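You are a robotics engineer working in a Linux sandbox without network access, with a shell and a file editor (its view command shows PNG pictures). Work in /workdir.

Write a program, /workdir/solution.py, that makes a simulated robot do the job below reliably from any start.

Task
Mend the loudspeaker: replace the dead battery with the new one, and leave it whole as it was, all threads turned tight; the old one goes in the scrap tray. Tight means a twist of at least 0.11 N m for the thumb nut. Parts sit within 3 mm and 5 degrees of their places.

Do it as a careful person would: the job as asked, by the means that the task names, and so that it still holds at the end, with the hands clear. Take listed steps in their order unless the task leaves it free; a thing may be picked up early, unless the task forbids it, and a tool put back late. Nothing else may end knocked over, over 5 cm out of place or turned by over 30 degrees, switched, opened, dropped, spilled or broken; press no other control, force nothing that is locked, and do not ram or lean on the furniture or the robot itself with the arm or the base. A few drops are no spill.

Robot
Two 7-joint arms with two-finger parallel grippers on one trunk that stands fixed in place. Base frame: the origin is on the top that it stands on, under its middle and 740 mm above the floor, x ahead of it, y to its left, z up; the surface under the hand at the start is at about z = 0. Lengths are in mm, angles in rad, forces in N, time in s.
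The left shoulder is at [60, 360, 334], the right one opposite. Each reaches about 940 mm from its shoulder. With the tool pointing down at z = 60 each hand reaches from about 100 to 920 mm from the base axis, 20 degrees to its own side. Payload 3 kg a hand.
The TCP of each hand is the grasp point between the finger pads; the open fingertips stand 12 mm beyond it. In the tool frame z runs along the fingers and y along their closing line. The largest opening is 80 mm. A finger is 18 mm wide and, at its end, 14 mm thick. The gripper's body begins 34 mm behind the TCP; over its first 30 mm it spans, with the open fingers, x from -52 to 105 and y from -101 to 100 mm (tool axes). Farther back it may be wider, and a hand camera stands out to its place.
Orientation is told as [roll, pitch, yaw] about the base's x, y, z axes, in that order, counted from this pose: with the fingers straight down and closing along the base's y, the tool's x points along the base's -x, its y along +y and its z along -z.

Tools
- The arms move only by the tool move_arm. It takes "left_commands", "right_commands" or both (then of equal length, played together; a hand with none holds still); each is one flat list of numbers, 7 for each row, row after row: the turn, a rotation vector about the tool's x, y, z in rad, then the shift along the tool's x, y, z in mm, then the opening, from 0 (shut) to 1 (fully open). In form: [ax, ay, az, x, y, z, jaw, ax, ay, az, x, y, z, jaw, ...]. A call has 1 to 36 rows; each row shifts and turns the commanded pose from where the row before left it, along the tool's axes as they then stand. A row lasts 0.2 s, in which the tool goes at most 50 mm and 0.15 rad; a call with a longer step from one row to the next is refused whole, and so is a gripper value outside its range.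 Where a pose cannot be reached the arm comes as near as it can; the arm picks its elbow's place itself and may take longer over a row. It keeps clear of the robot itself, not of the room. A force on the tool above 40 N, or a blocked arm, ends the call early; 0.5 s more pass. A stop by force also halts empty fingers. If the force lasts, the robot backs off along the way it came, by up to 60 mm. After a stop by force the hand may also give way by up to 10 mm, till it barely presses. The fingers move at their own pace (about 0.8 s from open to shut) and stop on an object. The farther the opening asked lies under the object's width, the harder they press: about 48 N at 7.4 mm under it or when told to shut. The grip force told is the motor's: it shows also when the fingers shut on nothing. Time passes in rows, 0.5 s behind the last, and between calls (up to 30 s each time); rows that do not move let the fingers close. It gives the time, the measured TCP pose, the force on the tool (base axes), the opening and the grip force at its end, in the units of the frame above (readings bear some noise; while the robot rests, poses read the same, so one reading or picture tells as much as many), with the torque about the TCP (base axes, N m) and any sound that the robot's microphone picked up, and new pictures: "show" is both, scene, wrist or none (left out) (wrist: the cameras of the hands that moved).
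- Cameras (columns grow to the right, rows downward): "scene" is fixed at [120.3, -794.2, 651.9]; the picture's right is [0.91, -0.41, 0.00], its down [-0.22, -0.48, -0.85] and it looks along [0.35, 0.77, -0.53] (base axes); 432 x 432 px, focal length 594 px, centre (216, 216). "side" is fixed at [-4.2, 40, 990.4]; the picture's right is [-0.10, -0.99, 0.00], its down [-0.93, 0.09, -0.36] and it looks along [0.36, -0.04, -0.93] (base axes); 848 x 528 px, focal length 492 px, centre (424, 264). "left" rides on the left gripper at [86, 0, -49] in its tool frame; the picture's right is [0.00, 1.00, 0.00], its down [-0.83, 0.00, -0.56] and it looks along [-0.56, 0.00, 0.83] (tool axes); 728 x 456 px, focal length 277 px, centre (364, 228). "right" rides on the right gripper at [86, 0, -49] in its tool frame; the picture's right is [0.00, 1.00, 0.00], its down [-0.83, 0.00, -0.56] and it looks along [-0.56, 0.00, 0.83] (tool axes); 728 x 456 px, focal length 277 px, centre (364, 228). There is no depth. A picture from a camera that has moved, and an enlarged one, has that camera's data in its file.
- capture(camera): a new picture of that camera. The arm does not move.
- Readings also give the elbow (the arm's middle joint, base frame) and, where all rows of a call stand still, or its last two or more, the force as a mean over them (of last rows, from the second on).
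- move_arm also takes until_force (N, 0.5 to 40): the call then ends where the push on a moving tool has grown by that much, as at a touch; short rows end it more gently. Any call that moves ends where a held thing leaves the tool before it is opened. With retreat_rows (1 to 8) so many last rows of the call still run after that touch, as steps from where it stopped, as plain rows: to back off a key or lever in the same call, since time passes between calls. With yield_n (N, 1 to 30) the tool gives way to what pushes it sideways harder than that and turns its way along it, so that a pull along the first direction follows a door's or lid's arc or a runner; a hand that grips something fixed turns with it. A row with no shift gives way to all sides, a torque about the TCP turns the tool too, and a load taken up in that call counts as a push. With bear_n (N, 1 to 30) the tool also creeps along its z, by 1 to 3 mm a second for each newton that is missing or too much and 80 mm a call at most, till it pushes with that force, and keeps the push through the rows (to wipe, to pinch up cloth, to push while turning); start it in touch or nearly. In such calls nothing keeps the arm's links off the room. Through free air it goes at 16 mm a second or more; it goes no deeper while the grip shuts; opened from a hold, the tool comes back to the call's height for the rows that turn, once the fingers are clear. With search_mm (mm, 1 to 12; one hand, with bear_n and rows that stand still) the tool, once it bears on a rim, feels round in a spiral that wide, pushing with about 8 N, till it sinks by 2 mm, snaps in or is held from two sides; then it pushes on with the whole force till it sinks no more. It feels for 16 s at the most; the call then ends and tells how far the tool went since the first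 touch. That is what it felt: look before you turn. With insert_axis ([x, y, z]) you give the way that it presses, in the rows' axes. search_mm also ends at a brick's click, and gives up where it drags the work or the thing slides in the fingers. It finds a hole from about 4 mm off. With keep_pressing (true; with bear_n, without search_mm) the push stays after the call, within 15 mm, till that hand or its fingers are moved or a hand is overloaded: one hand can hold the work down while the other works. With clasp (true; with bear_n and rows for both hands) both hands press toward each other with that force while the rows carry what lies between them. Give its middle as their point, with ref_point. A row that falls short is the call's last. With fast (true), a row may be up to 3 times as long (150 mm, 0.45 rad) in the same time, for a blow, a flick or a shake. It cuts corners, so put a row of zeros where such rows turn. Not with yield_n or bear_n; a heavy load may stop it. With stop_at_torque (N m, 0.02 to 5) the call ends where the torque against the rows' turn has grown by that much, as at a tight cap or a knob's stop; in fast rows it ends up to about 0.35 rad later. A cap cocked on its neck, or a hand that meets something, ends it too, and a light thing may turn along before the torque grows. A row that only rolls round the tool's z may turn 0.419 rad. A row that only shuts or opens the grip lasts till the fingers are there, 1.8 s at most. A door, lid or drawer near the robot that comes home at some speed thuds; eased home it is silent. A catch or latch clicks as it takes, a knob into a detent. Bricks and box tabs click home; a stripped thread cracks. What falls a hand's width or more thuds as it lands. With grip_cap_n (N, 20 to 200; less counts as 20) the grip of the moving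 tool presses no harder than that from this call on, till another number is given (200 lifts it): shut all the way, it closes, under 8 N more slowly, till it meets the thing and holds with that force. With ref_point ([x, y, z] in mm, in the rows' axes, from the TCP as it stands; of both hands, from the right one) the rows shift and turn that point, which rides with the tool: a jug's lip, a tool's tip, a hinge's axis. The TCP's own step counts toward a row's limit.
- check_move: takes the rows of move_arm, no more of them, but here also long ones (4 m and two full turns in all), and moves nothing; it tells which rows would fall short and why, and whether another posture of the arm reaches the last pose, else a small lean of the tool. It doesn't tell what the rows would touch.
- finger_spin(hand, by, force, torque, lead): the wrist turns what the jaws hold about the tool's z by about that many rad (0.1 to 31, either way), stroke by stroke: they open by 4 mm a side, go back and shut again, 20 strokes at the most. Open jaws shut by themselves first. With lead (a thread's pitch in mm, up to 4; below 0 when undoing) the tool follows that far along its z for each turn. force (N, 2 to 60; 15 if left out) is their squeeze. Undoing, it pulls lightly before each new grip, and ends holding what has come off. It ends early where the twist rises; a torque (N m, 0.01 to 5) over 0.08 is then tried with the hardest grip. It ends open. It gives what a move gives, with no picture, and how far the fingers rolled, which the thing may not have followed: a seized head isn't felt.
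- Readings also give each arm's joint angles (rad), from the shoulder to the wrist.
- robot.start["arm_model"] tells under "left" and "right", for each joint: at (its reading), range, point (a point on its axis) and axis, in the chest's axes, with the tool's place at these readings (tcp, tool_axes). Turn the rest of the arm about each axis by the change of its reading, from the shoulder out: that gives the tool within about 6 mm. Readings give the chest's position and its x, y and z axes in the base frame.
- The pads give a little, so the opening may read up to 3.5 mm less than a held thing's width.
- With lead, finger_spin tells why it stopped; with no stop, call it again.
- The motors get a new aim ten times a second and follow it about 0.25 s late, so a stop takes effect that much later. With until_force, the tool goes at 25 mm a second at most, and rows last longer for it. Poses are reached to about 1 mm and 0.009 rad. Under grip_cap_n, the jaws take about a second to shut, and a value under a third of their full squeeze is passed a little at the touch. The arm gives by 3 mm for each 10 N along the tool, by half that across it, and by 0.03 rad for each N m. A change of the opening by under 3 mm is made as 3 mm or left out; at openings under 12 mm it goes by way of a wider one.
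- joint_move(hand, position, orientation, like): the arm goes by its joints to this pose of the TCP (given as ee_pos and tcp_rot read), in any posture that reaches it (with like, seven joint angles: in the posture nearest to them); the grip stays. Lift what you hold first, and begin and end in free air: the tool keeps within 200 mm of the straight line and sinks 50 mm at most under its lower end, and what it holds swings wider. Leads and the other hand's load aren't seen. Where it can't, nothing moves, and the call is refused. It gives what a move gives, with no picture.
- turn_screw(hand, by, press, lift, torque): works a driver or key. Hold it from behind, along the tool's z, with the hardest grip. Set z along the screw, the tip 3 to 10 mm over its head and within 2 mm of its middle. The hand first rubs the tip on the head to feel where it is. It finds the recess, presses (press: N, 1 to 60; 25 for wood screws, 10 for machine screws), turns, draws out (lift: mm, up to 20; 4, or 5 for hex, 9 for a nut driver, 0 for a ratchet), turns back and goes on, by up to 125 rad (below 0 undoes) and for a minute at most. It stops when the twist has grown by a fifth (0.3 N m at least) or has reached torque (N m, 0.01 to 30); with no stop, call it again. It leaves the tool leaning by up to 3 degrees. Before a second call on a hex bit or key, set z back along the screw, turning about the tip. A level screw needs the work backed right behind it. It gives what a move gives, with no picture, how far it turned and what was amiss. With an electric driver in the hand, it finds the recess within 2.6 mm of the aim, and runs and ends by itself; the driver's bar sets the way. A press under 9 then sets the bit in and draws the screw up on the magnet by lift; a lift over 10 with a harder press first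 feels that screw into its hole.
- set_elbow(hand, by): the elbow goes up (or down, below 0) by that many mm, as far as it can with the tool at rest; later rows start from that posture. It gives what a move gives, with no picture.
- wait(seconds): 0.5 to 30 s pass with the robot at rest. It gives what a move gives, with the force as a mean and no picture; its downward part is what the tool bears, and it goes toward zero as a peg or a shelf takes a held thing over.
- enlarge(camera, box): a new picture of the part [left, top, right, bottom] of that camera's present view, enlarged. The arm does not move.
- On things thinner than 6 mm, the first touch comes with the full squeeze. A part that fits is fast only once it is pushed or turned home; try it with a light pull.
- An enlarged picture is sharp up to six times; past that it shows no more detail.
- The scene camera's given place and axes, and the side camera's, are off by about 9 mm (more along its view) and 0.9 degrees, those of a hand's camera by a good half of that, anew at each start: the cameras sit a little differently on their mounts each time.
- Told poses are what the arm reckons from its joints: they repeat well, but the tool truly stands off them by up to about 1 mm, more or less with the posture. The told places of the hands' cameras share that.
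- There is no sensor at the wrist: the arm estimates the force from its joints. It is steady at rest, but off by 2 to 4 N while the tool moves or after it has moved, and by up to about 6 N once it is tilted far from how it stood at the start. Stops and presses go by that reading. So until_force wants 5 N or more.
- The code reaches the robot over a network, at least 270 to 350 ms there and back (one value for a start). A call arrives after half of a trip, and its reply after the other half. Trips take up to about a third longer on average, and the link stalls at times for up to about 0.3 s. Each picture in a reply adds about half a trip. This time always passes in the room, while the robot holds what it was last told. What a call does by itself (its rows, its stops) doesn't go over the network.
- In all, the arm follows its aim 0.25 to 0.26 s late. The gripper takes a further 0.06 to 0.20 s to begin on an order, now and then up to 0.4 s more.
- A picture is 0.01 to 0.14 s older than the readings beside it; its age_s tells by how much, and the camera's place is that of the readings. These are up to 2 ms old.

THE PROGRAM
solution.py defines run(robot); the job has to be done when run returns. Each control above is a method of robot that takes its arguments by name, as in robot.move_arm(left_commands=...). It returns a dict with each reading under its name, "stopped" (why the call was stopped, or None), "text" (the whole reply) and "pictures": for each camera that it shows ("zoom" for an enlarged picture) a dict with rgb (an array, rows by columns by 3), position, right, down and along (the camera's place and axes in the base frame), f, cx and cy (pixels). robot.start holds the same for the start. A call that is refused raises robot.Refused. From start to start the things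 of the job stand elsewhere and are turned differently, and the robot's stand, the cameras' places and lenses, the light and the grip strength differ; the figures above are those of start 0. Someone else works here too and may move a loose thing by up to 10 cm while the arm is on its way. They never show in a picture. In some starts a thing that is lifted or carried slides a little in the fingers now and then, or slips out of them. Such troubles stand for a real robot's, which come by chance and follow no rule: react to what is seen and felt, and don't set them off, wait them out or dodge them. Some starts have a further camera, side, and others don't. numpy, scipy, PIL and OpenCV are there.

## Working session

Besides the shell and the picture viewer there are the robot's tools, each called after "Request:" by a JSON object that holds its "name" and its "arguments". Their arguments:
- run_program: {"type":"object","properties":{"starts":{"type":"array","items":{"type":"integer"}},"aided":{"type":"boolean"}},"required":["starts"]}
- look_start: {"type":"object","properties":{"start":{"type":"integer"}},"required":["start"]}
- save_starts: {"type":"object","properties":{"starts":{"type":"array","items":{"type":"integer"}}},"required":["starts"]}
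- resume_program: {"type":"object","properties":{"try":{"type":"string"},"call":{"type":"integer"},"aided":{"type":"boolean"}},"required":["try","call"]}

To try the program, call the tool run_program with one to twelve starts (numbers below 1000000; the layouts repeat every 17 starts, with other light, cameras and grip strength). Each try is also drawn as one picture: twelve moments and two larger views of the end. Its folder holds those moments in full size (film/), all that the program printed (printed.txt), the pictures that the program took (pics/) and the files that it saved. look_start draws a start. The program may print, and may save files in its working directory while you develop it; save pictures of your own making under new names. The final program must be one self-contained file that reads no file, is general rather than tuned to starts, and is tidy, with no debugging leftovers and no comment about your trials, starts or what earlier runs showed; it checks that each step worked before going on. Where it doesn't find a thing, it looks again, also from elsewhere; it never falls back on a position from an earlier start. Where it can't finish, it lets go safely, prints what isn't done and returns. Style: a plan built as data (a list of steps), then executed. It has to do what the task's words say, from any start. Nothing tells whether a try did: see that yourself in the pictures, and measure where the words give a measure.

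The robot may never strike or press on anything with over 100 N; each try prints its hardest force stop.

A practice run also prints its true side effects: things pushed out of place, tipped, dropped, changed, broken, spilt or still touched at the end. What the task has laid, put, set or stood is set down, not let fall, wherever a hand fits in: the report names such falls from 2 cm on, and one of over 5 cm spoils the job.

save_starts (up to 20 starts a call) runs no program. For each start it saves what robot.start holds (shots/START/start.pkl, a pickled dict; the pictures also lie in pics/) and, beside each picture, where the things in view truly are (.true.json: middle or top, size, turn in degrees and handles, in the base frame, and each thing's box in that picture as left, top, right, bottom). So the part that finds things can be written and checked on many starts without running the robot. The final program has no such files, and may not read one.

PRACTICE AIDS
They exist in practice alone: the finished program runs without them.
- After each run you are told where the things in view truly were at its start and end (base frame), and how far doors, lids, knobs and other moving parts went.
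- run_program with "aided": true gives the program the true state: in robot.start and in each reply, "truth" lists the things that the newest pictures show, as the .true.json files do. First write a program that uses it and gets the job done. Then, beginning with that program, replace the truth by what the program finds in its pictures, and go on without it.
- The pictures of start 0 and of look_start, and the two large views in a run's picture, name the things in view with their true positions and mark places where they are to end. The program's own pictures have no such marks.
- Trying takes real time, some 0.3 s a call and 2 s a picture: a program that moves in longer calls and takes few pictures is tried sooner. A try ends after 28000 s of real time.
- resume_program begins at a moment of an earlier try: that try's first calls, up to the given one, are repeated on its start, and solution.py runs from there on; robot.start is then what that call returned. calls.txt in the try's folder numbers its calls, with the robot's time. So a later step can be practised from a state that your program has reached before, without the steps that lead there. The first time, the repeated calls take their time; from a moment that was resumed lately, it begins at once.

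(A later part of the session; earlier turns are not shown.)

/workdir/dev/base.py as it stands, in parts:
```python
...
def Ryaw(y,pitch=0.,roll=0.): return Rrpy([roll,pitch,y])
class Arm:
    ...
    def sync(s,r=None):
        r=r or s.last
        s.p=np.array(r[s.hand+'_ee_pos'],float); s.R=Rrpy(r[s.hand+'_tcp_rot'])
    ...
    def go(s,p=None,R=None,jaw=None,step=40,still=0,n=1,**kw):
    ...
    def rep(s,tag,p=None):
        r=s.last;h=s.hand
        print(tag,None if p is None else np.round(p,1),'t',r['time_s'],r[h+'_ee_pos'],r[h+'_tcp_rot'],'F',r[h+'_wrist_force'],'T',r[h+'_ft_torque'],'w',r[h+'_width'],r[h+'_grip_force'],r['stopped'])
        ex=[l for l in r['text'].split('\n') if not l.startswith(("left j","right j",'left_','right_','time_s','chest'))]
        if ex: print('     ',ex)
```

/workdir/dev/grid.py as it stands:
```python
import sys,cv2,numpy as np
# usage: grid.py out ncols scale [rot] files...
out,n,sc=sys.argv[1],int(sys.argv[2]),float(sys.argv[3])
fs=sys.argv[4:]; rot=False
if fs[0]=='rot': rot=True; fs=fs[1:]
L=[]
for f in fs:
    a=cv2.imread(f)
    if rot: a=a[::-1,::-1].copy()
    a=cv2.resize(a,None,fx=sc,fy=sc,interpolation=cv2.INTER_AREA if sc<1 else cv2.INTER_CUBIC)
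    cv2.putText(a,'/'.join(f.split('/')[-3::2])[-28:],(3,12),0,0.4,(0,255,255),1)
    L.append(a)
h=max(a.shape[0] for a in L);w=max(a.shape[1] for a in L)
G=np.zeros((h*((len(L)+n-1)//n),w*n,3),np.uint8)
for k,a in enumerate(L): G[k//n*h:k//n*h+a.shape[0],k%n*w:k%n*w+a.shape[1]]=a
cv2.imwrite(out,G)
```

Request:
{"name": "run_program", "arguments": {"starts": [0], "aided": true}}

```text
start 0: the program ran to its end; ended at 28 s after 17 calls; force stops 0; side effects: sp back was pushed out of place; sp cover is still touched; picture: runs/004_start0/film.png
truly, at the start (base frame, mm): new battery middle [201.0, -104.0, 5.0], turned -62.0 degrees; grille cover middle [318.0, 30.0, 40.0], turned -90.0 degrees; scrap tray top [366.0, -155.0, 4.0], turned -103.0 degrees; power bank sleeve middle [468.0, -425.0, 41.0], turned -90.0 degrees; leaflet middle [586.0, -18.0, 133.0], turned -95.0 degrees; upper cell spacer middle [403.0, -490.0, 12.0], turned -90.0 degrees; scrap tray middle [366.0, -155.0, 12.0], turned 77.0 degrees; round cell middle [258.0, -380.0, 36.0], turned -90.0 degrees; lower cell spacer middle [338.0, -490.0, 7.0], turned -90.0 degrees; round cell middle [258.0, -414.0, 36.0], turned -90.0 degrees; round cell middle [258.0, -448.0, 36.0], turned -90.0 degrees; round cell middle [258.0, -482.0, 36.0], turned -90.0 degrees; usb module middle [408.0, -605.0, 6.0], turned -90.0 degrees; leaflet middle [637.0, -690.0, 133.0], turned -90.0 degrees; round cell middle [258.0, -516.0, 36.0], turned -90.0 degrees
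truly, at the end (base frame, mm): new battery middle [201.0, -104.0, 5.0], turned -62.0 degrees; grille cover middle [318.0, 30.0, 98.0], turned -90.0 degrees; scrap tray top [366.0, -155.0, 4.0], turned -103.0 degrees; speaker back shell middle [318.0, 30.0, 86.0], turned -90.0 degrees; scrap tray middle [366.0, -155.0, 12.0], turned 77.0 degrees; round cell middle [258.0, -380.0, 36.0], turned -90.0 degrees; leaflet middle [586.0, -18.0, 133.0], turned -95.0 degrees; round cell middle [258.0, -414.0, 36.0], turned -90.0 degrees; round cell middle [258.0, -448.0, 36.0], turned -90.0 degrees; power bank sleeve middle [468.0, -425.0, 41.0], turned -90.0 degrees; round cell middle [258.0, -482.0, 36.0], turned -90.0 degrees; lower cell spacer middle [338.0, -490.0, 7.0], turned -90.0 degrees; upper cell spacer middle [403.0, -490.0, 12.0], turned -90.0 degrees; round cell middle [258.0, -516.0, 36.0], turned -90.0 degrees; round cell middle [258.0, -550.0, 36.0], turned -90.0 degrees
go [450. 129. 380.] t 2.5 [450.9, 129.1, 379.6] [0.0, 0.002, 0.0] F [0.5, -0.8, 0.0] T [-0.05, 0.03, -0.07] w 80.0 0.1 None
go [318.  30. 300.] t 4.3 [318.1, 30.0, 300.1] [0.002, -0.002, 0.0] F [1.4, -0.3, 0.0] T [0.03, 0.03, -0.15] w 80.0 0.0 None
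go [ 400. -304.  330.] t 6.8 [399.1, -304.1, 329.3] [0.0, -0.005, 0.0] F [-1.0, 0.2, 0.0] T [0.04, -0.07, -0.08] w 80.0 0.0 None
go [ 330. -180.  280.] t 10.4 [330.2, -179.4, 279.7] [-0.01, -0.902, 1.581] F [2.5, 0.9, 0.7] T [-0.11, -0.06, -0.01] w 80.0 0.1 None
go [318.  30. 300.] t 14.6 [318.5, 30.3, 300.0] [-0.001, 0.0, -1.569] F [0.9, -0.1, -0.8] T [-0.06, 0.05, -0.13] w 80.0 0.2 None
go [318.  60. 140.] t 17.8 [318.2, 60.1, 139.9] [-0.001, 0.0, -1.571] F [-0.1, -0.4, -0.1] T [0.0, -0.06, -0.07] w 80.0 0.0 None
go [ 318. -130.  120.] t 19.7 [317.8, -130.4, 119.3] [-0.003, -0.595, 1.573] F [0.3, 2.0, -1.6] T [-0.09, -0.02, -0.02] w 80.0 0.1 None
go [ 318. -130.   60.] t 21.1 [317.8, -129.9, 58.6] [-0.005, -0.597, 1.574] F [0.3, 1.4, -0.4] T [-0.19, -0.03, -0.03] w 80.0 0.0 None
go [318.  60.  42.] t 22.8 [317.6, 60.0, 41.6] [-0.003, 0.002, -1.571] F [0.9, 0.1, 0.5] T [0.01, -0.05, -0.1] w 80.0 0.1 None
go [318.  60.  42.] t 25.2 [318.5, 59.9, 41.7] [-0.001, 0.002, -1.571] F [-0.2, -0.2, 0.2] T [0.04, -0.09, -0.07] w 57.4 47.8 None
go [318.  60. 100.] t 26.5 [318.2, 59.8, 100.3] [-0.002, 0.003, -1.569] F [-0.3, 1.4, -4.9] T [-0.08, -0.06, -0.25] w 57.4 48.1 None
```

```bash
cd /workdir; ls runs/004_start0/pics/*.png | tr '\n' ' '; python3 dev/grid.py v/a.png 2 1 rot $(ls runs/004_start0/pics/*{zoom,right}.png | sort | tail -n +2)
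```

```text
runs/004_start0/pics/000_left.png runs/004_start0/pics/000_right.png runs/004_start0/pics/000_scene.png runs/004_start0/pics/000_side.png runs/004_start0/pics/002_left.png runs/004_start0/pics/003_zoom.png runs/004_start0/pics/006_right.png runs/004_start0/pics/007_zoom.png runs/004_start0/pics/010_right.png runs/004_start0/pics/011_zoom.png runs/004_start0/pics/013_right.png runs/004_start0/pics/015_right.png runs/004_start0/pics/015_scene.png runs/004_start0/pics/018_left.png runs/004_start0/pics/018_scene.png runs/004_start0/pics/019_right.png runs/004_start0/pics/020_zoom.png 
```

View /workdir/v/a.png

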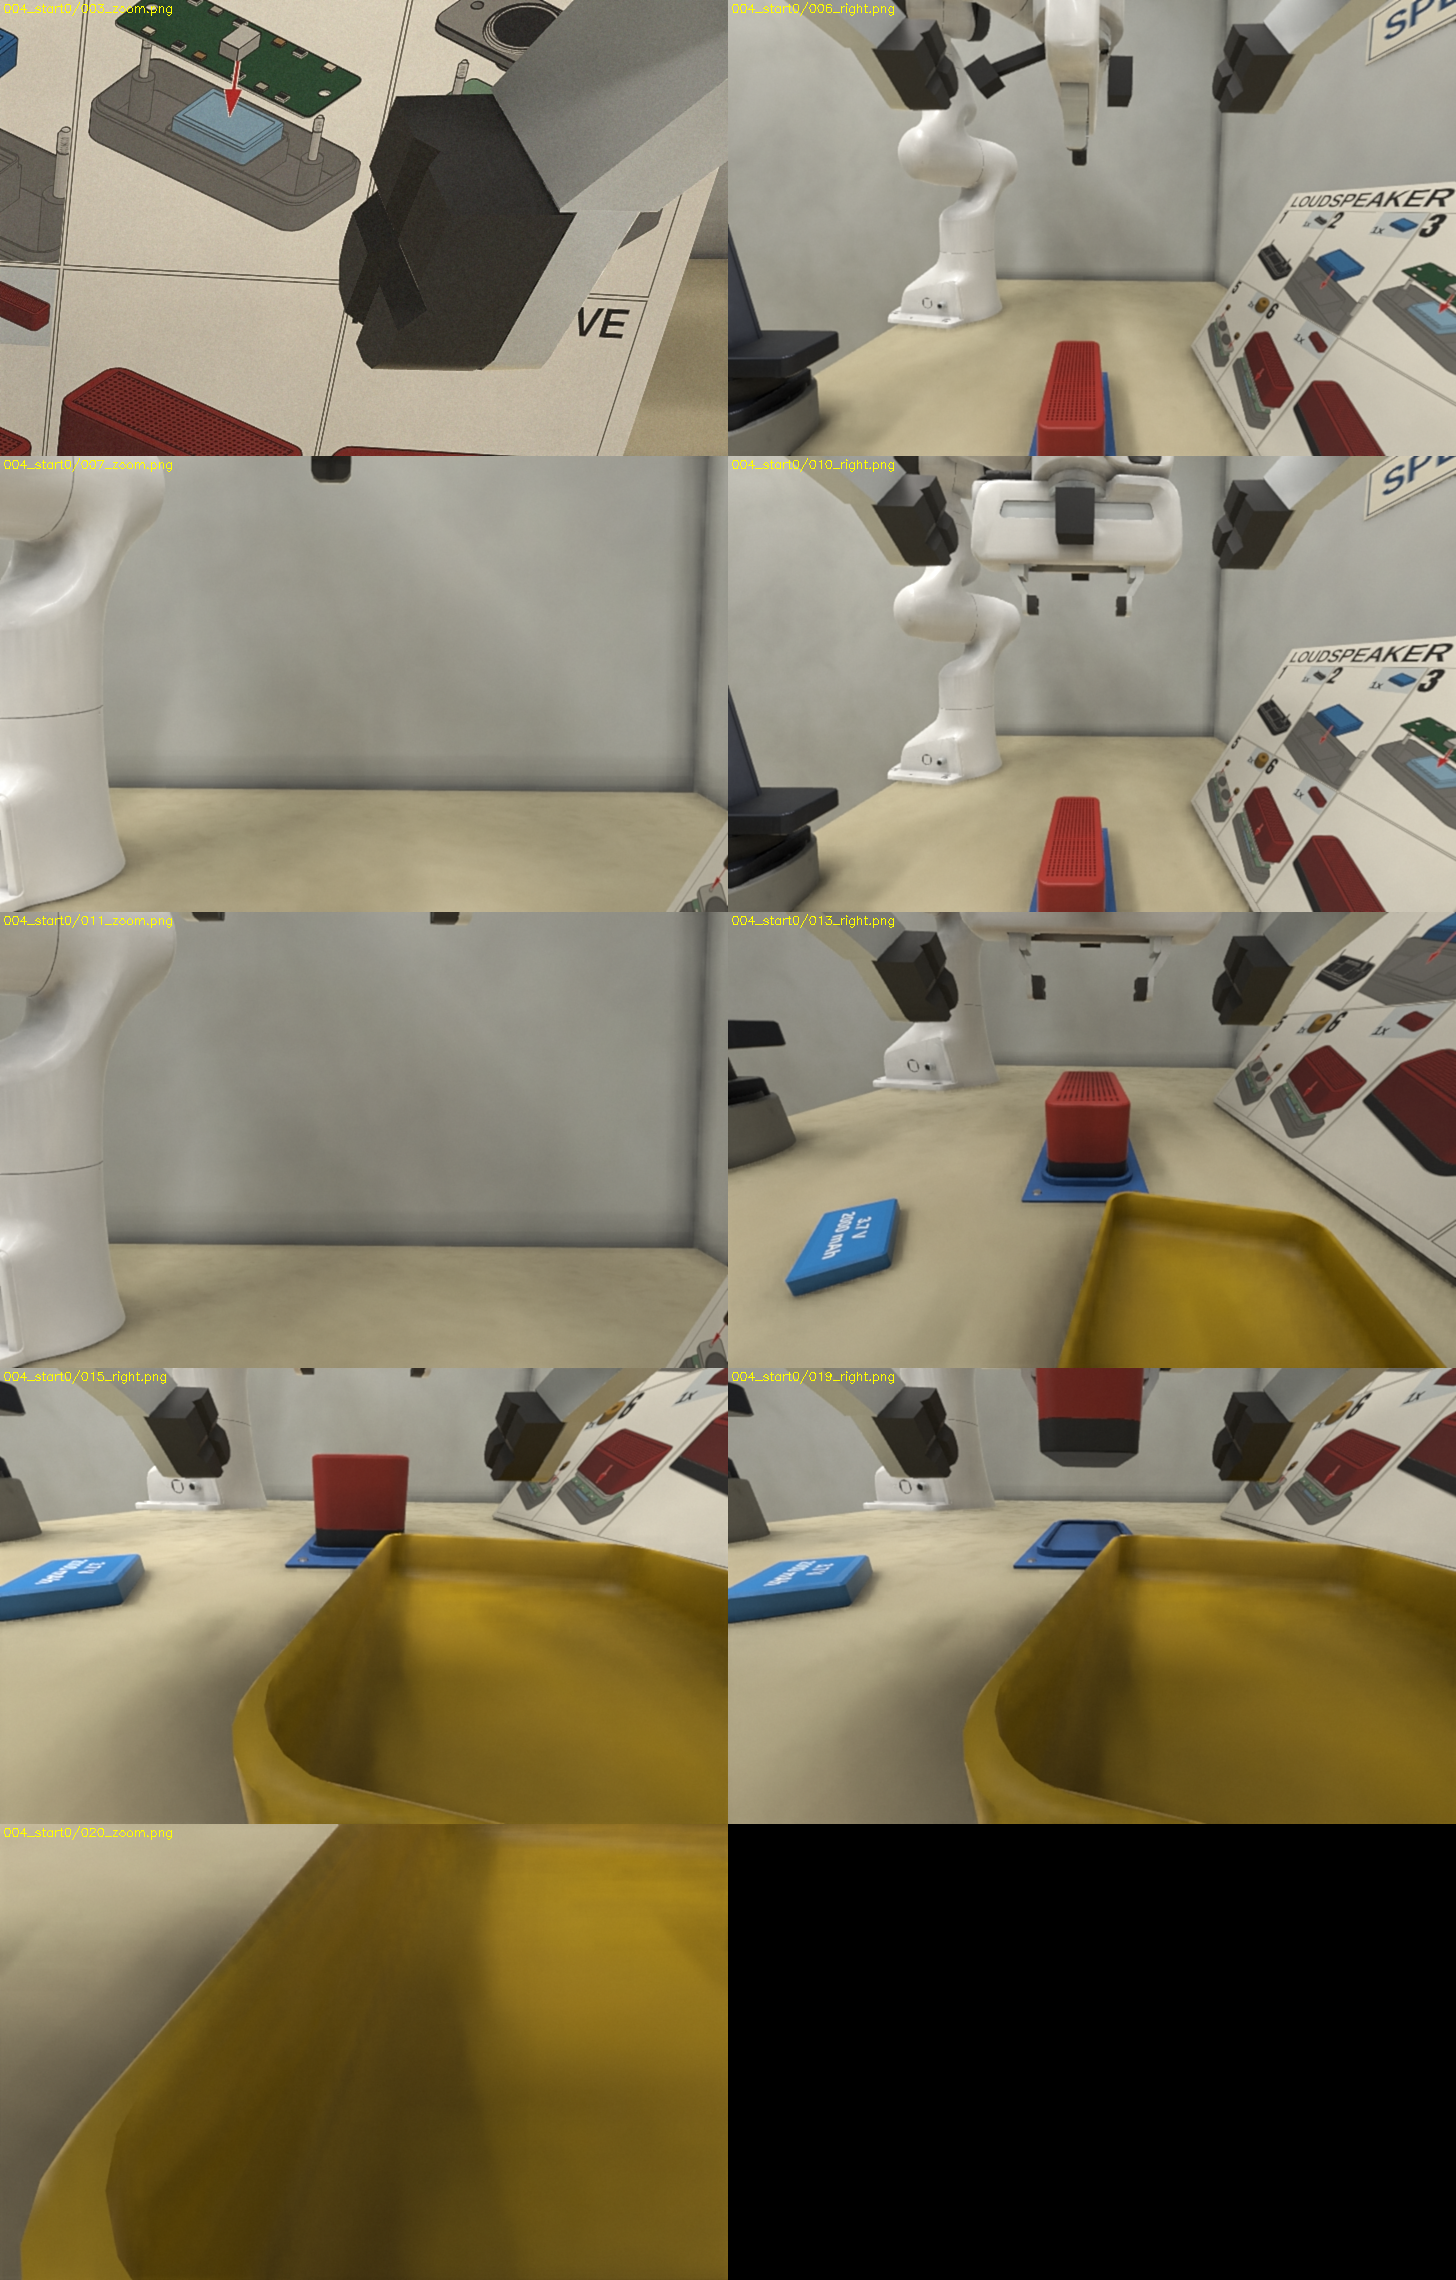

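```bash
cd /workdir; cat >> dev/base.py <<'E'
def truth(r,*names):
    for o in r.get('truth',[]) if isinstance(r.get('truth'),list) else r.get('truth',{}).get('things',[]):
        if (not names and not any(k in o['name'] for k in('cell','leaflet','power','usb','tray'))) or any(n in o['name'] for n in names): print('    TRUE',{k:v for k,v in o.items() if k!='box'})
E
cat dev/base.py > solution.py; cat >> solution.py <<'E'
def run(robot):
    L=Arm(robot,'left'); R=Arm(robot,'right')
    L.go([420,200,380]); 
    L.go([318,140,150],Ryaw(-math.pi/2,-0.4),jaw=0.2)
    R.go([400,-250,330])
    R.go([318,-60,150],Ryaw(math.pi/2))
    L.go([318,128,21],show='wrist')
    r=L.go([318,112,21],until_force=6,n=8,show='both'); L.sync()
    ax=L.R.T@np.array([0,-1,0.])
    L.go(still=14,bear_n=25,insert_axis=list(map(float,ax)),keep_pressing=True)
    R.go([318,20,120],show='wrist')
    R.go([318,20,42],show='both')
    R.go(jaw=0.55,still=5); L.last=R.last; L.rep('   L')
    for z in (44,46,48,50,52,54,56):
        r=R.go([318,20,z],still=2,show='scene'); L.last=R.last; L.rep('   L'); truth(r)
    robot.capture(camera='left')
E
```

```text
(no output)
```

Request:
{"name": "run_program", "arguments": {"starts": [0], "aided": true}}

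```text
start 0: the program ran to its end; ended at 37 s after 18 calls; force stops 0; side effects: sp back is still touched; sp cover is still touched; picture: runs/005_start0/film.png
truly, at the start (base frame, mm): new battery middle [201.0, -104.0, 5.0], turned -62.0 degrees; grille cover middle [318.0, 30.0, 40.0], turned -90.0 degrees; scrap tray top [366.0, -155.0, 4.0], turned -103.0 degrees; power bank sleeve middle [468.0, -425.0, 41.0], turned -90.0 degrees; leaflet middle [586.0, -18.0, 133.0], turned -95.0 degrees; upper cell spacer middle [403.0, -490.0, 12.0], turned -90.0 degrees; scrap tray middle [366.0, -155.0, 12.0], turned 77.0 degrees; round cell middle [258.0, -380.0, 36.0], turned -90.0 degrees; lower cell spacer middle [338.0, -490.0, 7.0], turned -90.0 degrees; round cell middle [258.0, -414.0, 36.0], turned -90.0 degrees; round cell middle [258.0, -448.0, 36.0], turned -90.0 degrees; round cell middle [258.0, -482.0, 36.0], turned -90.0 degrees; usb module middle [408.0, -605.0, 6.0], turned -90.0 degrees; leaflet middle [637.0, -690.0, 133.0], turned -90.0 degrees; round cell middle [258.0, -516.0, 36.0], turned -90.0 degrees
truly, at the end (base frame, mm): new battery middle [201.0, -104.0, 5.0], turned -62.0 degrees; amplifier board middle [318.0, 29.0, 33.0], turned -90.0 degrees; driver plate middle [318.0, 29.0, 39.0], turned -90.0 degrees; grille cover middle [318.0, 29.0, 53.0], turned -90.0 degrees; dead battery middle [318.0, 29.0, 23.0], turned -90.0 degrees; scrap tray top [366.0, -155.0, 4.0], turned -103.0 degrees; speaker back shell middle [318.0, 29.0, 28.0], turned -90.0 degrees; scrap tray middle [366.0, -155.0, 12.0], turned 77.0 degrees; leaflet middle [586.0, -18.0, 133.0], turned -95.0 degrees; round cell middle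 [258.0, -380.0, 36.0], turned -90.0 degrees; round cell middle [258.0, -414.0, 36.0], turned -90.0 degrees
battery', 'centre': [201.0, -104.0, 5.0], 'size': [50.0, 34.0, 10.0], 'yaw': -62.0, 'tilt': 0, 'foot_top_z': [0.0, 10.0]}
    TRUE {'name': 'grille cover', 'centre': [318.0, 29.0, 47.0], 'size': [150.0, 58.0, 41.0], 'yaw': -90.0, 'tilt': 0, 'foot_top_z': [27.0, 68.0]}
    TRUE {'name': 'speaker back shell', 'centre': [318.0, 29.0, 28.0], 'size': [150.0, 58.0, 50.0], 'yaw': -90.0, 'tilt': 0, 'foot_top_z': [3.0, 53.0]}
go [318.  20.  52.] t 33.1 [318.1, 5.3, 57.7] [-0.002, -0.002, 1.571] F [0.3, -0.4, -0.4] T [0.12, 0.16, -0.07] w 57.4 48.2 None
   L None t 33.1 [318.5, 117.2, 20.1] [0.0, -0.388, -1.564] F [-1.0, 25.9, -0.2] T [0.06, -0.16, -0.19] w 15.7 0.1 None
    TRUE {'name': 'new battery', 'centre': [201.0, -104.0, 5.0], 'size': [50.0, 34.0, 10.0], 'yaw': -62.0, 'tilt': 0, 'foot_top_z': [0.0, 10.0]}
    TRUE {'name': 'grille cover', 'centre': [318.0, 29.0, 49.0], 'size': [150.0, 58.0, 41.0], 'yaw': -90.0, 'tilt': 0, 'foot_top_z': [29.0, 70.0]}
    TRUE {'name': 'speaker back shell', 'centre': [318.0, 29.0, 28.0], 'size': [150.0, 58.0, 50.0], 'yaw': -90.0, 'tilt': 0, 'foot_top_z': [3.0, 53.0]}
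go [318.  20.  54.] t 34.7 [317.9, 5.6, 59.7] [-0.002, -0.002, 1.571] F [0.3, -0.6, -1.0] T [0.08, 0.05, -0.13] w 57.4 48.3 None
   L None t 34.7 [318.5, 117.2, 20.1] [0.0, -0.388, -1.564] F [-1.0, 26.1, 0.7] T [0.04, -0.09, -0.19] w 15.7 0.0 None
    TRUE {'name': 'new battery', 'centre': [201.0, -104.0, 5.0], 'size': [50.0, 34.0, 10.0], 'yaw': -62.0, 'tilt': 0, 'foot_top_z': [0.0, 10.0]}
    TRUE {'name': 'grille cover', 'centre': [318.0, 29.0, 51.0], 'size': [150.0, 58.0, 41.0], 'yaw': -90.0, 'tilt': 0, 'foot_top_z': [31.0, 72.0]}
    TRUE {'name': 'speaker back shell', 'centre': [318.0, 29.0, 28.0], 'size': [150.0, 58.0, 50.0], 'yaw': -90.0, 'tilt': 0, 'foot_top_z': [3.0, 53.0]}
go [318.  20.  56.] t 36.3 [318.2, 5.4, 61.4] [-0.002, -0.002, 1.571] F [0.0, -0.8, -1.1] T [0.18, -0.07, -0.15] w 57.4 48.3 None
   L None t 36.3 [318.5, 117.2, 20.1] [0.0, -0.388, -1.564] F [-1.0, 26.0, -0.2] T [0.05, -0.16, -0.19] w 15.7 0.0 None
    TRUE {'name': 'new battery', 'centre': [201.0, -104.0, 5.0], 'size': [50.0, 34.0, 10.0], 'yaw': -62.0, 'tilt': 0, 'foot_top_z': [0.0, 10.0]}
    TRUE {'name': 'grille cover', 'centre': [318.0, 29.0, 53.0], 'size': [150.0, 58.0, 41.0], 'yaw': -90.0, 'tilt': 0, 'foot_top_z': [32.0, 73.0]}
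    TRUE {'name': 'speaker back shell', 'centre': [318.0, 29.0, 28.0], 'size': [150.0, 58.0, 50.0], 'yaw': -90.0, 'tilt': 0, 'foot_top_z': [3.0, 53.0]}
```

```bash
cd /workdir; grep -v TRUE runs/005_start0/printed.txt | head -36; ls runs/005_start0/pics/*.png | tr '\n' ' '
```

```text
go [420. 200. 380.] t 1.9 [419.4, 200.4, 379.6] [-0.002, -0.003, 0.0] F [0.8, -0.4, 0.3] T [-0.01, 0.02, -0.07] w 80.0 0.1 None
go [318. 140. 150.] t 5.4 [318.2, 140.6, 149.5] [0.005, -0.4, -1.573] F [-0.5, 0.1, 1.5] T [0.1, -0.07, -0.24] w 15.7 0.1 None
go [ 400. -250.  330.] t 7.4 [399.9, -250.3, 329.2] [0.0, -0.003, 0.0] F [-0.3, -2.2, -1.5] T [0.38, -0.04, -0.06] w 80.0 0.0 None
go [318. -60. 150.] t 10.8 [318.0, -59.6, 150.2] [-0.001, 0.0, 1.574] F [2.5, -0.3, -0.7] T [0.06, 0.15, -0.01] w 80.0 0.1 None
go [318. 128.  21.] t 12.9 [317.9, 129.1, 20.5] [0.002, -0.4, -1.571] F [-1.0, 1.5, 0.5] T [-0.06, -0.07, -0.26] w 15.7 0.0 None
go [318. 112.  21.] t 15.5 [318.2, 117.5, 20.3] [0.002, -0.401, -1.571] F [-0.2, 3.3, -0.6] T [-0.29, -0.13, -0.32] w 15.7 0.1 stopped in row 8 (left hand): the force on the tool changed by as much as was asked; the commanded pose now lies on the row's line, as far along as the tool got
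      ["stopped in row 8 (left hand): the force on the tool changed by as much as was asked; the commanded pose now lies on the row's line, as far along as the tool got"]
go [318.2 117.5  20.3] t 19.7 [318.7, 117.0, 20.1] [0.0, -0.388, -1.564] F [-1.5, 24.3, 0.0] T [0.18, -0.06, -0.24] w 15.7 0.0 None
go [318.  20. 120.] t 21.2 [317.8, 5.7, 126.1] [-0.002, 0.0, 1.572] F [-0.7, -1.4, -0.2] T [0.1, -0.13, -0.09] w 80.0 0.1 None
      ['right hand out of reach, approached as far as the arm can: row 3 (row 3: the arm would meet the other arm; short by 15.0 mm and 0.0 rad)']
go [318.  20.  42.] t 22.6 [318.2, 5.5, 47.9] [0.0, 0.0, 1.571] F [0.4, -1.0, 2.4] T [0.22, 0.01, -0.11] w 80.0 0.0 None
go [318.  20.  42.] t 25.3 [318.3, 5.5, 48.1] [-0.002, -0.002, 1.571] F [0.7, -0.7, 2.6] T [0.2, 0.04, -0.11] w 57.4 47.9 None
   L None t 25.3 [318.5, 117.2, 20.1] [0.0, -0.388, -1.564] F [-1.6, 26.6, 1.0] T [0.0, -0.15, -0.13] w 15.7 0.0 None
go [318.  20.  44.] t 26.7 [318.2, 5.4, 50.0] [-0.002, -0.002, 1.571] F [0.9, 0.1, 1.3] T [0.06, 0.18, -0.12] w 57.4 48.1 None
      ['heard: pop']
   L None t 26.7 [318.5, 117.2, 20.1] [0.0, -0.388, -1.564] F [-1.0, 25.7, -0.2] T [0.06, -0.12, -0.19] w 15.7 0.1 None
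      ['heard: pop']
go [318.  20.  46.] t 28.3 [318.1, 5.5, 51.8] [-0.002, -0.002, 1.571] F [1.1, 0.6, 0.4] T [-0.05, 0.14, -0.06] w 57.4 48.1 None
   L None t 28.3 [318.5, 117.2, 20.1] [0.0, -0.388, -1.564] F [-1.1, 25.7, -0.2] T [0.05, -0.05, -0.2] w 15.7 0.0 None
go [318.  20.  48.] t 29.9 [318.1, 5.6, 53.7] [-0.002, -0.002, 1.571] F [0.2, 0.3, -0.1] T [0.03, 0.14, -0.09] w 57.4 47.9 None
   L None t 29.9 [318.5, 117.2, 20.1] [0.0, -0.388, -1.564] F [-1.1, 26.2, 0.9] T [0.04, -0.13, -0.19] w 15.7 0.1 None
go [318.  20.  50.] t 31.5 [318.1, 5.6, 55.5] [-0.002, -0.002, 1.571] F [0.3, 0.1, 0.0] T [0.0, 0.25, -0.08] w 57.4 48.5 None
   L None t 31.5 [318.5, 117.2, 20.1] [0.0, -0.388, -1.564] F [-0.9, 26.4, 1.0] T [0.04, -0.15, -0.18] w 15.7 0.1 None
go [318.  20.  52.] t 33.1 [318.1, 5.3, 57.7] [-0.002, -0.002, 1.571] F [0.3, -0.4, -0.4] T [0.12, 0.16, -0.07] w 57.4 48.2 None
   L None t 33.1 [318.5, 117.2, 20.1] [0.0, -0.388, -1.564] F [-1.0, 25.9, -0.2] T [0.06, -0.16, -0.19] w 15.7 0.1 None
go [318.  20.  54.] t 34.7 [317.9, 5.6, 59.7] [-0.002, -0.002, 1.571] F [0.3, -0.6, -1.0] T [0.08, 0.05, -0.13] w 57.4 48.3 None
   L None t 34.7 [318.5, 117.2, 20.1] [0.0, -0.388, -1.564] F [-1.0, 26.1, 0.7] T [0.04, -0.09, -0.19] w 15.7 0.0 None
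go [318.  20.  56.] t 36.3 [318.2, 5.4, 61.4] [-0.002, -0.002, 1.571] F [0.0, -0.8, -1.1] T [0.18, -0.07, -0.15] w 57.4 48.3 None
   L None t 36.3 [318.5, 117.2, 20.1] [0.0, -0.388, -1.564] F [-1.0, 26.0, -0.2] T [0.05, -0.16, -0.19] w 15.7 0.0 None
runs/005_start0/pics/000_left.png runs/005_start0/pics/000_right.png runs/005_start0/pics/000_scene.png runs/005_start0/pics/000_side.png runs/005_start0/pics/007_left.png runs/005_start0/pics/008_left.png runs/005_start0/pics/008_scene.png runs/005_start0/pics/010_right.png runs/005_start0/pics/012_right.png runs/005_start0/pics/012_scene.png runs/005_start0/pics/014_scene.png runs/005_start0/pics/015_scene.png runs/005_start0/pics/016_scene.png runs/005_start0/pics/017_scene.png runs/005_start0/pics/018_scene.png runs/005_start0/pics/019_scene.png runs/005_start0/pics/020_scene.png runs/005_start0/pics/021_left.png 
```

```bash
cd /workdir; cat dev/base.py > solution.py; cat >> solution.py <<'E'
def run(robot):
    L=Arm(robot,'left'); R=Arm(robot,'right'); R.jaw=0.55; L.jaw=0.2
    L.go([318,135,24]); L.sync()
    L.go([318,260,200])
    R.go([318,5.5,120],show='both')
    R.go([220,40,120]);R.go([220,40,40])
    R.go([220,40,20],until_force=6,n=10); R.sync()
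    R.go(jaw=1,still=4); R.go([220,40,150]); R.go([300,-250,250])
    L.go([318,60,150],Ryaw(-math.pi/2),jaw=1)
    r=L.go([318,30,100],Ryaw(0),show='wrist'); truth(r)
    robot.enlarge(camera='left',box=[190,120,540,340])
    robot.enlarge(camera='left',box=[430,170,550,245])
    r=L.go([345,30,75],Ryaw(0,0.45),show='wrist')
    r=L.go([318,10,75],Ryaw(-math.pi/2,0),show='wrist'); truth(r)
E
```

```text
(no output)
```

Request:
{"name": "resume_program", "arguments": {"try": "005_start0", "call": 17, "aided": true}}

```text
start 0: the program ran to its end; ended at 65 s after 15 calls; force stops 2, the hardest at 52 N; side effects: sp back is still touched; picture: runs/006_start0/film.png
truly, at the start (base frame, mm): new battery middle [201.0, -104.0, 5.0], turned -62.0 degrees; grille cover middle [318.0, 30.0, 40.0], turned -90.0 degrees; scrap tray top [366.0, -155.0, 4.0], turned -103.0 degrees; power bank sleeve middle [468.0, -425.0, 41.0], turned -90.0 degrees; leaflet middle [586.0, -18.0, 133.0], turned -95.0 degrees; upper cell spacer middle [403.0, -490.0, 12.0], turned -90.0 degrees; scrap tray middle [366.0, -155.0, 12.0], turned 77.0 degrees; round cell middle [258.0, -380.0, 36.0], turned -90.0 degrees; lower cell spacer middle [338.0, -490.0, 7.0], turned -90.0 degrees; round cell middle [258.0, -414.0, 36.0], turned -90.0 degrees; round cell middle [258.0, -448.0, 36.0], turned -90.0 degrees; round cell middle [258.0, -482.0, 36.0], turned -90.0 degrees; usb module middle [408.0, -605.0, 6.0], turned -90.0 degrees; leaflet middle [637.0, -690.0, 133.0], turned -90.0 degrees; round cell middle [258.0, -516.0, 36.0], turned -90.0 degrees
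truly, at the end (base frame, mm): new battery middle [201.0, -104.0, 5.0], turned -62.0 degrees; amplifier board middle [318.0, 30.0, 33.0], turned -90.0 degrees; driver plate middle [318.0, 30.0, 39.0], turned -90.0 degrees; thumb nut middle [318.0, -28.0, 51.0], turned -90.0 degrees; grille cover middle [220.0, 64.0, 21.0], turned -90.0 degrees; scrap tray top [366.0, -155.0, 4.0], turned -103.0 degrees; speaker back shell middle [318.0, 30.0, 28.0], turned -90.0 degrees; scrap tray middle [366.0, -155.0, 12.0], turned 77.0 degrees; leaflet middle [586.0, -18.0, 133.0], turned -95.0 degrees; round cell middle [258.0, -380.0, 36.0], turned -90.0 degrees; round cell middle [258.0, -414.0, 36.0], turned -90.0 degrees; round cell middle [258.0, -448.0, 36.0], turned -90.0 degrees; round cell middle [258.0, -482.0, 36.0], turned -90.0 degrees; power bank sleeve middle [468.0, -425.0, 41.0], turned -90.0 degrees; lower cell spacer middle [338.0, -490.0, 7.0], turned -90.0 degrees; round cell middle [258.0, -516.0, 36.0], turned -90.0 degrees
 the stop); the commanded pose is now the measured one']
    TRUE {'name': 'new battery', 'centre': [201.0, -104.0, 5.0], 'size': [50.0, 34.0, 10.0], 'yaw': -62.0, 'tilt': 0, 'foot_top_z': [0.0, 10.0]}
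    TRUE {'name': 'amplifier board', 'centre': [313.0, 30.0, 37.0], 'size': [132.0, 44.0, 9.0], 'yaw': -90.0, 'tilt': 9, 'foot_top_z': [29.0, 45.0]}
    TRUE {'name': 'driver plate', 'centre': [312.0, 30.0, 42.0], 'size': [136.0, 46.0, 16.0], 'yaw': -90.0, 'tilt': 9, 'foot_top_z': [31.0, 54.0]}
    TRUE {'name': 'thumb nut', 'centre': [310.0, -28.0, 55.0], 'size': [18.0, 17.0, 10.0], 'yaw': -90.0, 'tilt': 9, 'foot_top_z': [49.0, 61.0]}
    TRUE {'name': 'grille cover', 'centre': [220.0, 64.0, 21.0], 'size': [150.0, 58.0, 41.0], 'yaw': -90.0, 'tilt': 0, 'foot_top_z': [0.0, 41.0]}
    TRUE {'name': 'speaker back shell', 'centre': [314.0, 30.0, 32.0], 'size': [150.0, 58.0, 50.0], 'yaw': -90.0, 'tilt': 9, 'foot_top_z': [3.0, 61.0]}
go [345.  30.  75.] t 61.2 [359.9, -26.4, 18.6] [0.007, 0.429, -0.236] F [-0.7, -1.0, -1.2] T [0.13, -0.14, -0.09] w 80.0 0.2 None
      ['stops so far: 1, the hardest at 52 N']
go [318.  10.  75.] t 64.7 [340.2, -51.5, 25.4] [-0.005, 0.026, -1.527] F [-0.2, -1.6, -0.3] T [-0.05, -0.02, 0.06] w 80.0 0.1 stopped in row 13 (left hand): the force on the tool passed its limit at 43 N (the readings are from after the stop); the commanded pose is now the measured one
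      ['stops so far: 2, the hardest at 52 N', 'stopped in row 13 (left hand): the force on the tool passed its limit at 43 N (the readings are from after the stop); the commanded pose is now the measured one']
    TRUE {'name': 'new battery', 'centre': [201.0, -104.0, 5.0], 'size': [50.0, 34.0, 10.0], 'yaw': -62.0, 'tilt': 0, 'foot_top_z': [0.0, 10.0]}
    TRUE {'name': 'amplifier board', 'centre': [318.0, 30.0, 33.0], 'size': [132.0, 44.0, 9.0], 'yaw': -90.0, 'tilt': 0, 'foot_top_z': [29.0, 38.0]}
    TRUE {'name': 'driver plate', 'centre': [318.0, 30.0, 39.0], 'size': [136.0, 46.0, 16.0], 'yaw': -90.0, 'tilt': 0, 'foot_top_z': [31.0, 47.0]}
    TRUE {'name': 'thumb nut', 'centre': [318.0, -28.0, 51.0], 'size': [18.0, 17.0, 10.0], 'yaw': -90.0, 'tilt': 0, 'foot_top_z': [47.0, 56.0]}
    TRUE {'name': 'grille cover', 'centre': [220.0, 64.0, 21.0], 'size': [150.0, 58.0, 41.0], 'yaw': -90.0, 'tilt': 0, 'foot_top_z': [0.0, 41.0]}
    TRUE {'name': 'speaker back shell', 'centre': [318.0, 30.0, 28.0], 'size': [150.0, 58.0, 50.0], 'yaw': -90.0, 'tilt': 0, 'foot_top_z': [3.0, 53.0]}
```

```bash
cd /workdir; grep -v TRUE runs/006_start0/printed.txt | head -36; ls runs/006_start0/pics/*.png | tr '\n' ' '; cat runs/006_start0/calls.txt | tail -18
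```

```text
go [318. 135.  24.] t 37.6 [317.6, 126.1, 24.4] [-0.002, -0.396, -1.571] F [-1.3, 0.5, -0.1] T [-0.08, -0.18, 0.0] w 15.7 0.1 None
go [318. 260. 200.] t 40.3 [317.5, 203.7, 125.1] [0.002, -0.4, -1.569] F [-0.9, 1.4, -0.5] T [-0.16, -0.05, -0.18] w 15.7 0.1 None
      ['left hand out of reach, approached as far as the arm can: row 4 (row 4: joint 4 at its end (1 is at the shoulder); short by 20.0 mm and 0.0 rad)']
go [318.    5.5 120. ] t 41.6 [317.6, 4.9, 120.2] [-0.002, -0.002, 1.571] F [1.4, 0.5, -1.8] T [-0.01, 0.24, -0.15] w 57.4 47.9 None
go [220.  40. 120.] t 43.3 [219.7, 39.6, 119.7] [-0.002, -0.002, 1.573] F [-0.8, -0.8, -1.7] T [0.04, -0.11, -0.11] w 57.4 47.3 None
go [220.  40.  40.] t 44.5 [220.3, 40.3, 40.2] [-0.002, -0.002, 1.573] F [0.7, -1.6, -1.4] T [0.2, 0.22, -0.01] w 57.4 47.9 None
go [220.  40.  20.] t 46.9 [219.9, 40.3, 29.1] [-0.002, -0.003, 1.571] F [1.1, -0.8, -0.9] T [0.14, 0.12, -0.03] w 57.4 48.2 stopped in row 8 (right hand): the force on the tool changed by as much as was asked; the commanded pose now lies on the row's line, as far along as the tool got
      ["stopped in row 8 (right hand): the force on the tool changed by as much as was asked; the commanded pose now lies on the row's line, as far along as the tool got"]
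go [219.9  40.3  29.1] t 49.0 [219.8, 40.3, 29.1] [-0.002, -0.003, 1.573] F [1.2, -1.0, -0.9] T [0.14, 0.11, -0.03] w 80.0 0.0 None
go [220.  40. 150.] t 50.8 [219.5, 39.6, 149.5] [-0.002, -0.003, 1.573] F [-0.6, -0.4, -0.9] T [0.0, -0.06, -0.07] w 80.0 0.0 None
go [ 300. -250.  250.] t 53.2 [298.9, -249.9, 250.3] [-0.002, -0.008, 1.574] F [-0.2, -0.1, -1.5] T [0.01, 0.0, -0.14] w 80.0 0.1 None
go [318.  60. 150.] t 55.3 [318.3, 3.6, 76.1] [0.005, 0.0, -1.566] F [-0.1, 1.8, -0.9] T [-0.27, -0.12, -0.17] w 80.0 0.0 None
go [318.  30. 100.] t 58.5 [333.7, -19.5, 41.9] [0.018, -0.023, -0.246] F [1.9, -0.9, 0.8] T [-0.02, -0.24, -0.15] w 80.0 0.1 stopped in row 13 (left hand): the force on the tool passed its limit at 52 N (the readings are from after the stop); the commanded pose is now the measured one
      ['stops so far: 1, the hardest at 52 N', 'stopped in row 13 (left hand): the force on the tool passed its limit at 52 N (the readings are from after the stop); the commanded pose is now the measured one']
go [345.  30.  75.] t 61.2 [359.9, -26.4, 18.6] [0.007, 0.429, -0.236] F [-0.7, -1.0, -1.2] T [0.13, -0.14, -0.09] w 80.0 0.2 None
      ['stops so far: 1, the hardest at 52 N']
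go [318.  10.  75.] t 64.7 [340.2, -51.5, 25.4] [-0.005, 0.026, -1.527] F [-0.2, -1.6, -0.3] T [-0.05, -0.02, 0.06] w 80.0 0.1 stopped in row 13 (left hand): the force on the tool passed its limit at 43 N (the readings are from after the stop); the commanded pose is now the measured one
      ['stops so far: 2, the hardest at 52 N', 'stopped in row 13 (left hand): the force on the tool passed its limit at 43 N (the readings are from after the stop); the commanded pose is now the measured one']
runs/006_start0/pics/023_scene.png runs/006_start0/pics/026_right.png runs/006_start0/pics/026_scene.png runs/006_start0/pics/036_left.png runs/006_start0/pics/038_zoom.png runs/006_start0/pics/039_zoom.png runs/006_start0/pics/040_left.png runs/006_start0/pics/041_left.png 15 33.1 s move_arm
16 34.7 s move_arm
17 36.3 s move_arm
18 37.6 s move_arm
19 40.3 s move_arm
20 41.6 s move_arm
21 43.3 s move_arm
22 44.5 s move_arm
23 46.9 s move_arm
24 49.0 s move_arm
25 50.8 s move_arm
26 53.2 s move_arm
27 55.3 s move_arm
28 58.5 s move_arm
29 59.0 s enlarge
30 59.5 s enlarge
31 61.2 s move_arm
32 64.7 s move_arm
```

```bash
cd /workdir; cat > dev/base.py <<'E'
import numpy as np, cv2, math
from scipy.spatial.transform import Rotation as Rot
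R0=np.diag([-1.,1.,-1.]); H=math.pi/2
def Rrpy(rpy): return Rot.from_euler('xyz',rpy).as_matrix()@R0
def Ryaw(y,pitch=0.,roll=0.): return Rrpy([roll,pitch,y])
class Arm:
    def __init__(s,robot,hand,jaw=None):
        s.robot=robot; s.hand=hand; s.take(robot.start)
        s.jaw=min(1,max(0,robot.start[hand+'_width']/80)) if jaw is None else jaw
    def take(s,r):
        s.last=r; s.p=np.array(r[s.hand+'_ee_pos'],float); s.R=Rrpy(r[s.hand+'_tcp_rot']); return r
    def rel(s,d=(0,0,0),rv=(0,0,0),jaw=None,step=40,still=0,n=1,tag='rel',**kw):
        jaw=s.jaw if jaw is None else jaw; s.jaw=jaw
        d=np.array(d,float); rv=s.R.T@np.array(rv,float); R=s.R
        n=max(n,int(math.ceil(np.linalg.norm(d)/step)),int(math.ceil(np.linalg.norm(rv)/0.14)))
        rows=[]
        for i in range(n):
            rows.append([*(rv/n),*(R.T@d/n),jaw]); R=R@Rot.from_rotvec(rv/n).as_matrix()
        rows+=[[0]*6+[jaw]]*still
        for i in range(0,len(rows),36):
            r=s.take(s.robot.move_arm(**{s.hand+'_commands':[float(x) for row in rows[i:i+36] for x in row]},**kw))
            if r['stopped']: break
        s.rep(tag); return r
    def go(s,p=None,R=None,**kw):
        d=np.zeros(3) if p is None else np.array(p,float)-s.p
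        rv=np.zeros(3) if R is None else Rot.from_matrix(R@s.R.T).as_rotvec()
        return s.rel(d,rv,tag='go '+str(None if p is None else np.round(p,1)),**kw)
    def rep(s,tag):
        r=s.last;h=s.hand
        print(tag,'t',r['time_s'],r[h+'_ee_pos'],r[h+'_tcp_rot'],'F',r[h+'_wrist_force'],'T',r[h+'_ft_torque'],'w',r[h+'_width'],r[h+'_grip_force'])
        ex=[l[:260] for l in r['text'].split('\n') if not l.startswith(('left_','right_','left j','right j','time_s','chest','stops so'))]
        if ex: print('     ',ex)
def truth(r,*names):
    for o in r.get('truth',[]):
        if (not names and not any(k in o['name'] for k in('cell','leaflet','power','usb','tray'))) or any(n in o['name'] for n in names): print('    TRUE',o['name'],o.get('centre'),o.get('size'),o['yaw'],o.get('tilt'),o.get('foot_top_z'),o.get('handles',''))
E
cat dev/base.py > solution.py; cat >> solution.py <<'E'
def run(robot):
    L=Arm(robot,'left'); R=Arm(robot,'right')
    L.go([450,400,380]); 
    R.go([400,-250,330])
    R.go([318,30,150],Ryaw(H))
    R.go([318,30,45],Ryaw(H)); R.go([318,30,45],Ryaw(H)); R.go([318,30,45],Ryaw(H))
    R.go(jaw=0.55,still=5)
    R.rel([0,1.5,0],still=2);R.rel([0,1,0],still=2);R.rel([0,1,0],still=2)
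    for i in range(10):
        r=R.rel([0,0,0.5],still=2)
        if 'pop' in r['text']: break
    r=R.rel([0,0,0],still=2,show='scene'); truth(r,'cover','shell')
E
```

```text
(no output)
```

Request:
{"name": "run_program", "arguments": {"starts": [0], "aided": true}}

```text
start 0: the program ran to its end; ended at 35 s after 21 calls; force stops 0; side effects: sp cover is still touched; picture: runs/007_start0/film.png
truly, at the start (base frame, mm): new battery middle [201.0, -104.0, 5.0], turned -62.0 degrees; grille cover middle [318.0, 30.0, 40.0], turned -90.0 degrees; scrap tray top [366.0, -155.0, 4.0], turned -103.0 degrees; power bank sleeve middle [468.0, -425.0, 41.0], turned -90.0 degrees; leaflet middle [586.0, -18.0, 133.0], turned -95.0 degrees; upper cell spacer middle [403.0, -490.0, 12.0], turned -90.0 degrees; scrap tray middle [366.0, -155.0, 12.0], turned 77.0 degrees; round cell middle [258.0, -380.0, 36.0], turned -90.0 degrees; lower cell spacer middle [338.0, -490.0, 7.0], turned -90.0 degrees; round cell middle [258.0, -414.0, 36.0], turned -90.0 degrees; round cell middle [258.0, -448.0, 36.0], turned -90.0 degrees; round cell middle [258.0, -482.0, 36.0], turned -90.0 degrees; usb module middle [408.0, -605.0, 6.0], turned -90.0 degrees; leaflet middle [637.0, -690.0, 133.0], turned -90.0 degrees; round cell middle [258.0, -516.0, 36.0], turned -90.0 degrees
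truly, at the end (base frame, mm): new battery middle [201.0, -104.0, 5.0], turned -62.0 degrees; grille cover middle [318.0, 31.0, 42.0], turned -90.0 degrees; scrap tray top [366.0, -155.0, 4.0], turned -103.0 degrees; speaker back shell middle [318.0, 31.0, 30.0], turned -90.0 degrees; scrap tray middle [366.0, -155.0, 12.0], turned 77.0 degrees; leaflet middle [586.0, -18.0, 133.0], turned -95.0 degrees; round cell middle [258.0, -380.0, 36.0], turned -90.0 degrees; round cell middle [258.0, -414.0, 36.0], turned -90.0 degrees
o [450 400 380] t 3.3 [450.6, 399.8, 380.6] [0.0, 0.0, 0.0] F [0.0, 0.1, -0.9] T [-0.06, -0.09, -0.13] w 80.0 0.1
go [ 400 -250  330] t 5.1 [399.4, -250.3, 329.7] [0.0, -0.005, 0.0] F [0.1, 0.3, -0.7] T [0.12, 0.01, -0.08] w 80.0 0.0
go [318  30 150] t 8.3 [317.1, 30.8, 150.0] [0.003, 0.001, 1.571] F [0.6, -1.2, -0.2] T [0.15, 0.07, -0.07] w 80.0 0.1
go [318  30  45] t 9.7 [318.1, 29.6, 45.7] [0.003, 0.001, 1.571] F [1.4, -0.4, -0.5] T [0.01, 0.14, 0.01] w 80.0 0.1
go [318  30  45] t 10.8 [318.7, 30.2, 44.3] [0.003, 0.001, 1.571] F [1.9, -0.2, -1.3] T [0.02, 0.09, -0.03] w 80.0 0.0
go [318  30  45] t 11.8 [317.7, 30.0, 45.3] [-0.009, -0.002, 1.569] F [1.7, -1.1, -0.8] T [0.06, 0.12, 0.0] w 80.0 0.0
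go None t 14.3 [317.5, 30.1, 45.2] [-0.007, -0.002, 1.571] F [1.7, -1.2, -0.9] T [0.07, 0.1, -0.01] w 57.4 48.2
rel t 15.8 [318.0, 30.6, 45.3] [-0.007, -0.002, 1.571] F [0.8, -3.0, -0.6] T [0.08, 0.06, 0.04] w 57.4 48.0
rel t 17.3 [318.0, 30.6, 45.3] [-0.007, -0.002, 1.571] F [2.2, -5.7, -0.3] T [0.09, 0.06, 0.07] w 57.4 47.1
rel t 18.7 [318.1, 30.6, 45.3] [-0.007, -0.002, 1.571] F [1.1, -8.3, 0.8] T [0.1, 0.05, 0.1] w 57.4 48.4
rel t 20.1 [318.1, 30.6, 45.3] [-0.007, -0.002, 1.571] F [1.2, -8.3, 0.8] T [0.1, 0.05, 0.09] w 57.4 48.4
rel t 21.6 [318.0, 30.8, 45.6] [-0.007, 0.003, 1.569] F [3.4, -8.3, -1.1] T [0.02, 0.08, 0.05] w 57.4 48.0
rel t 23.0 [318.1, 30.8, 45.6] [-0.007, 0.003, 1.571] F [2.0, -7.3, -1.2] T [0.06, 0.08, 0.07] w 57.4 47.5
rel t 24.5 [318.1, 30.8, 45.8] [-0.007, 0.005, 1.571] F [1.7, -6.5, -3.0] T [-0.02, 0.03, 0.03] w 57.4 47.3
rel t 25.9 [318.1, 30.8, 45.8] [-0.007, 0.005, 1.571] F [1.8, -6.4, -3.0] T [-0.01, 0.04, 0.02] w 57.4 48.3
rel t 27.3 [318.1, 30.9, 45.9] [-0.007, 0.007, 1.571] F [1.8, -6.5, -3.4] T [-0.04, 0.03, 0.02] w 57.4 48.0
rel t 28.8 [317.9, 31.2, 46.5] [-0.007, 0.009, 1.569] F [2.0, -5.5, -5.0] T [-0.1, -0.01, -0.01] w 57.4 48.4
rel t 30.3 [317.9, 31.2, 46.5] [-0.007, 0.009, 1.569] F [2.0, -5.6, -5.0] T [-0.09, 0.0, 0.0] w 57.4 47.8
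rel t 31.7 [317.8, 31.3, 47.0] [-0.007, 0.011, 1.569] F [2.1, -5.4, -5.0] T [-0.11, 0.0, 0.01] w 57.4 48.3
rel t 33.1 [318.1, 31.2, 47.4] [-0.007, 0.011, 1.569] F [2.0, -5.4, -6.1] T [-0.09, -0.03, -0.03] w 57.4 48.3
rel t 34.6 [318.1, 31.2, 47.5] [-0.007, 0.009, 1.569] F [2.0, -5.6, -5.7] T [-0.07, -0.01, -0.03] w 57.4 47.8
    TRUE grille cover [318.0, 31.0, 42.0] [150.0, 58.0, 41.0] -90.0 1 [20.0, 64.0] 
    TRUE speaker back shell [318.0, 31.0, 30.0] [150.0, 58.0, 50.0] -90.0 1 [4.0, 56.0]
```

```bash
cd /workdir; cat dev/base.py > solution.py; cat >> solution.py <<'E'
def run(robot):
    R=Arm(robot,'right',0.55)
    R.rel([0,0,-5],still=2)
    R.rel([2,0,0],still=2);R.rel([1.5,0,0],still=2);R.rel([1.5,0,0],still=2)
    for i in range(14):
        r=R.rel([0,0,0.7],still=2)
        if 'pop' in r['text']: break
    r=R.rel([0,0,0],still=2,show='scene'); truth(r,'cover','shell')
E
sed -i 's/R.rel(\[0,0,-5\],still=2)/R.rel([0,0,0],still=2)/' solution.py
```

```text
(no output)
```

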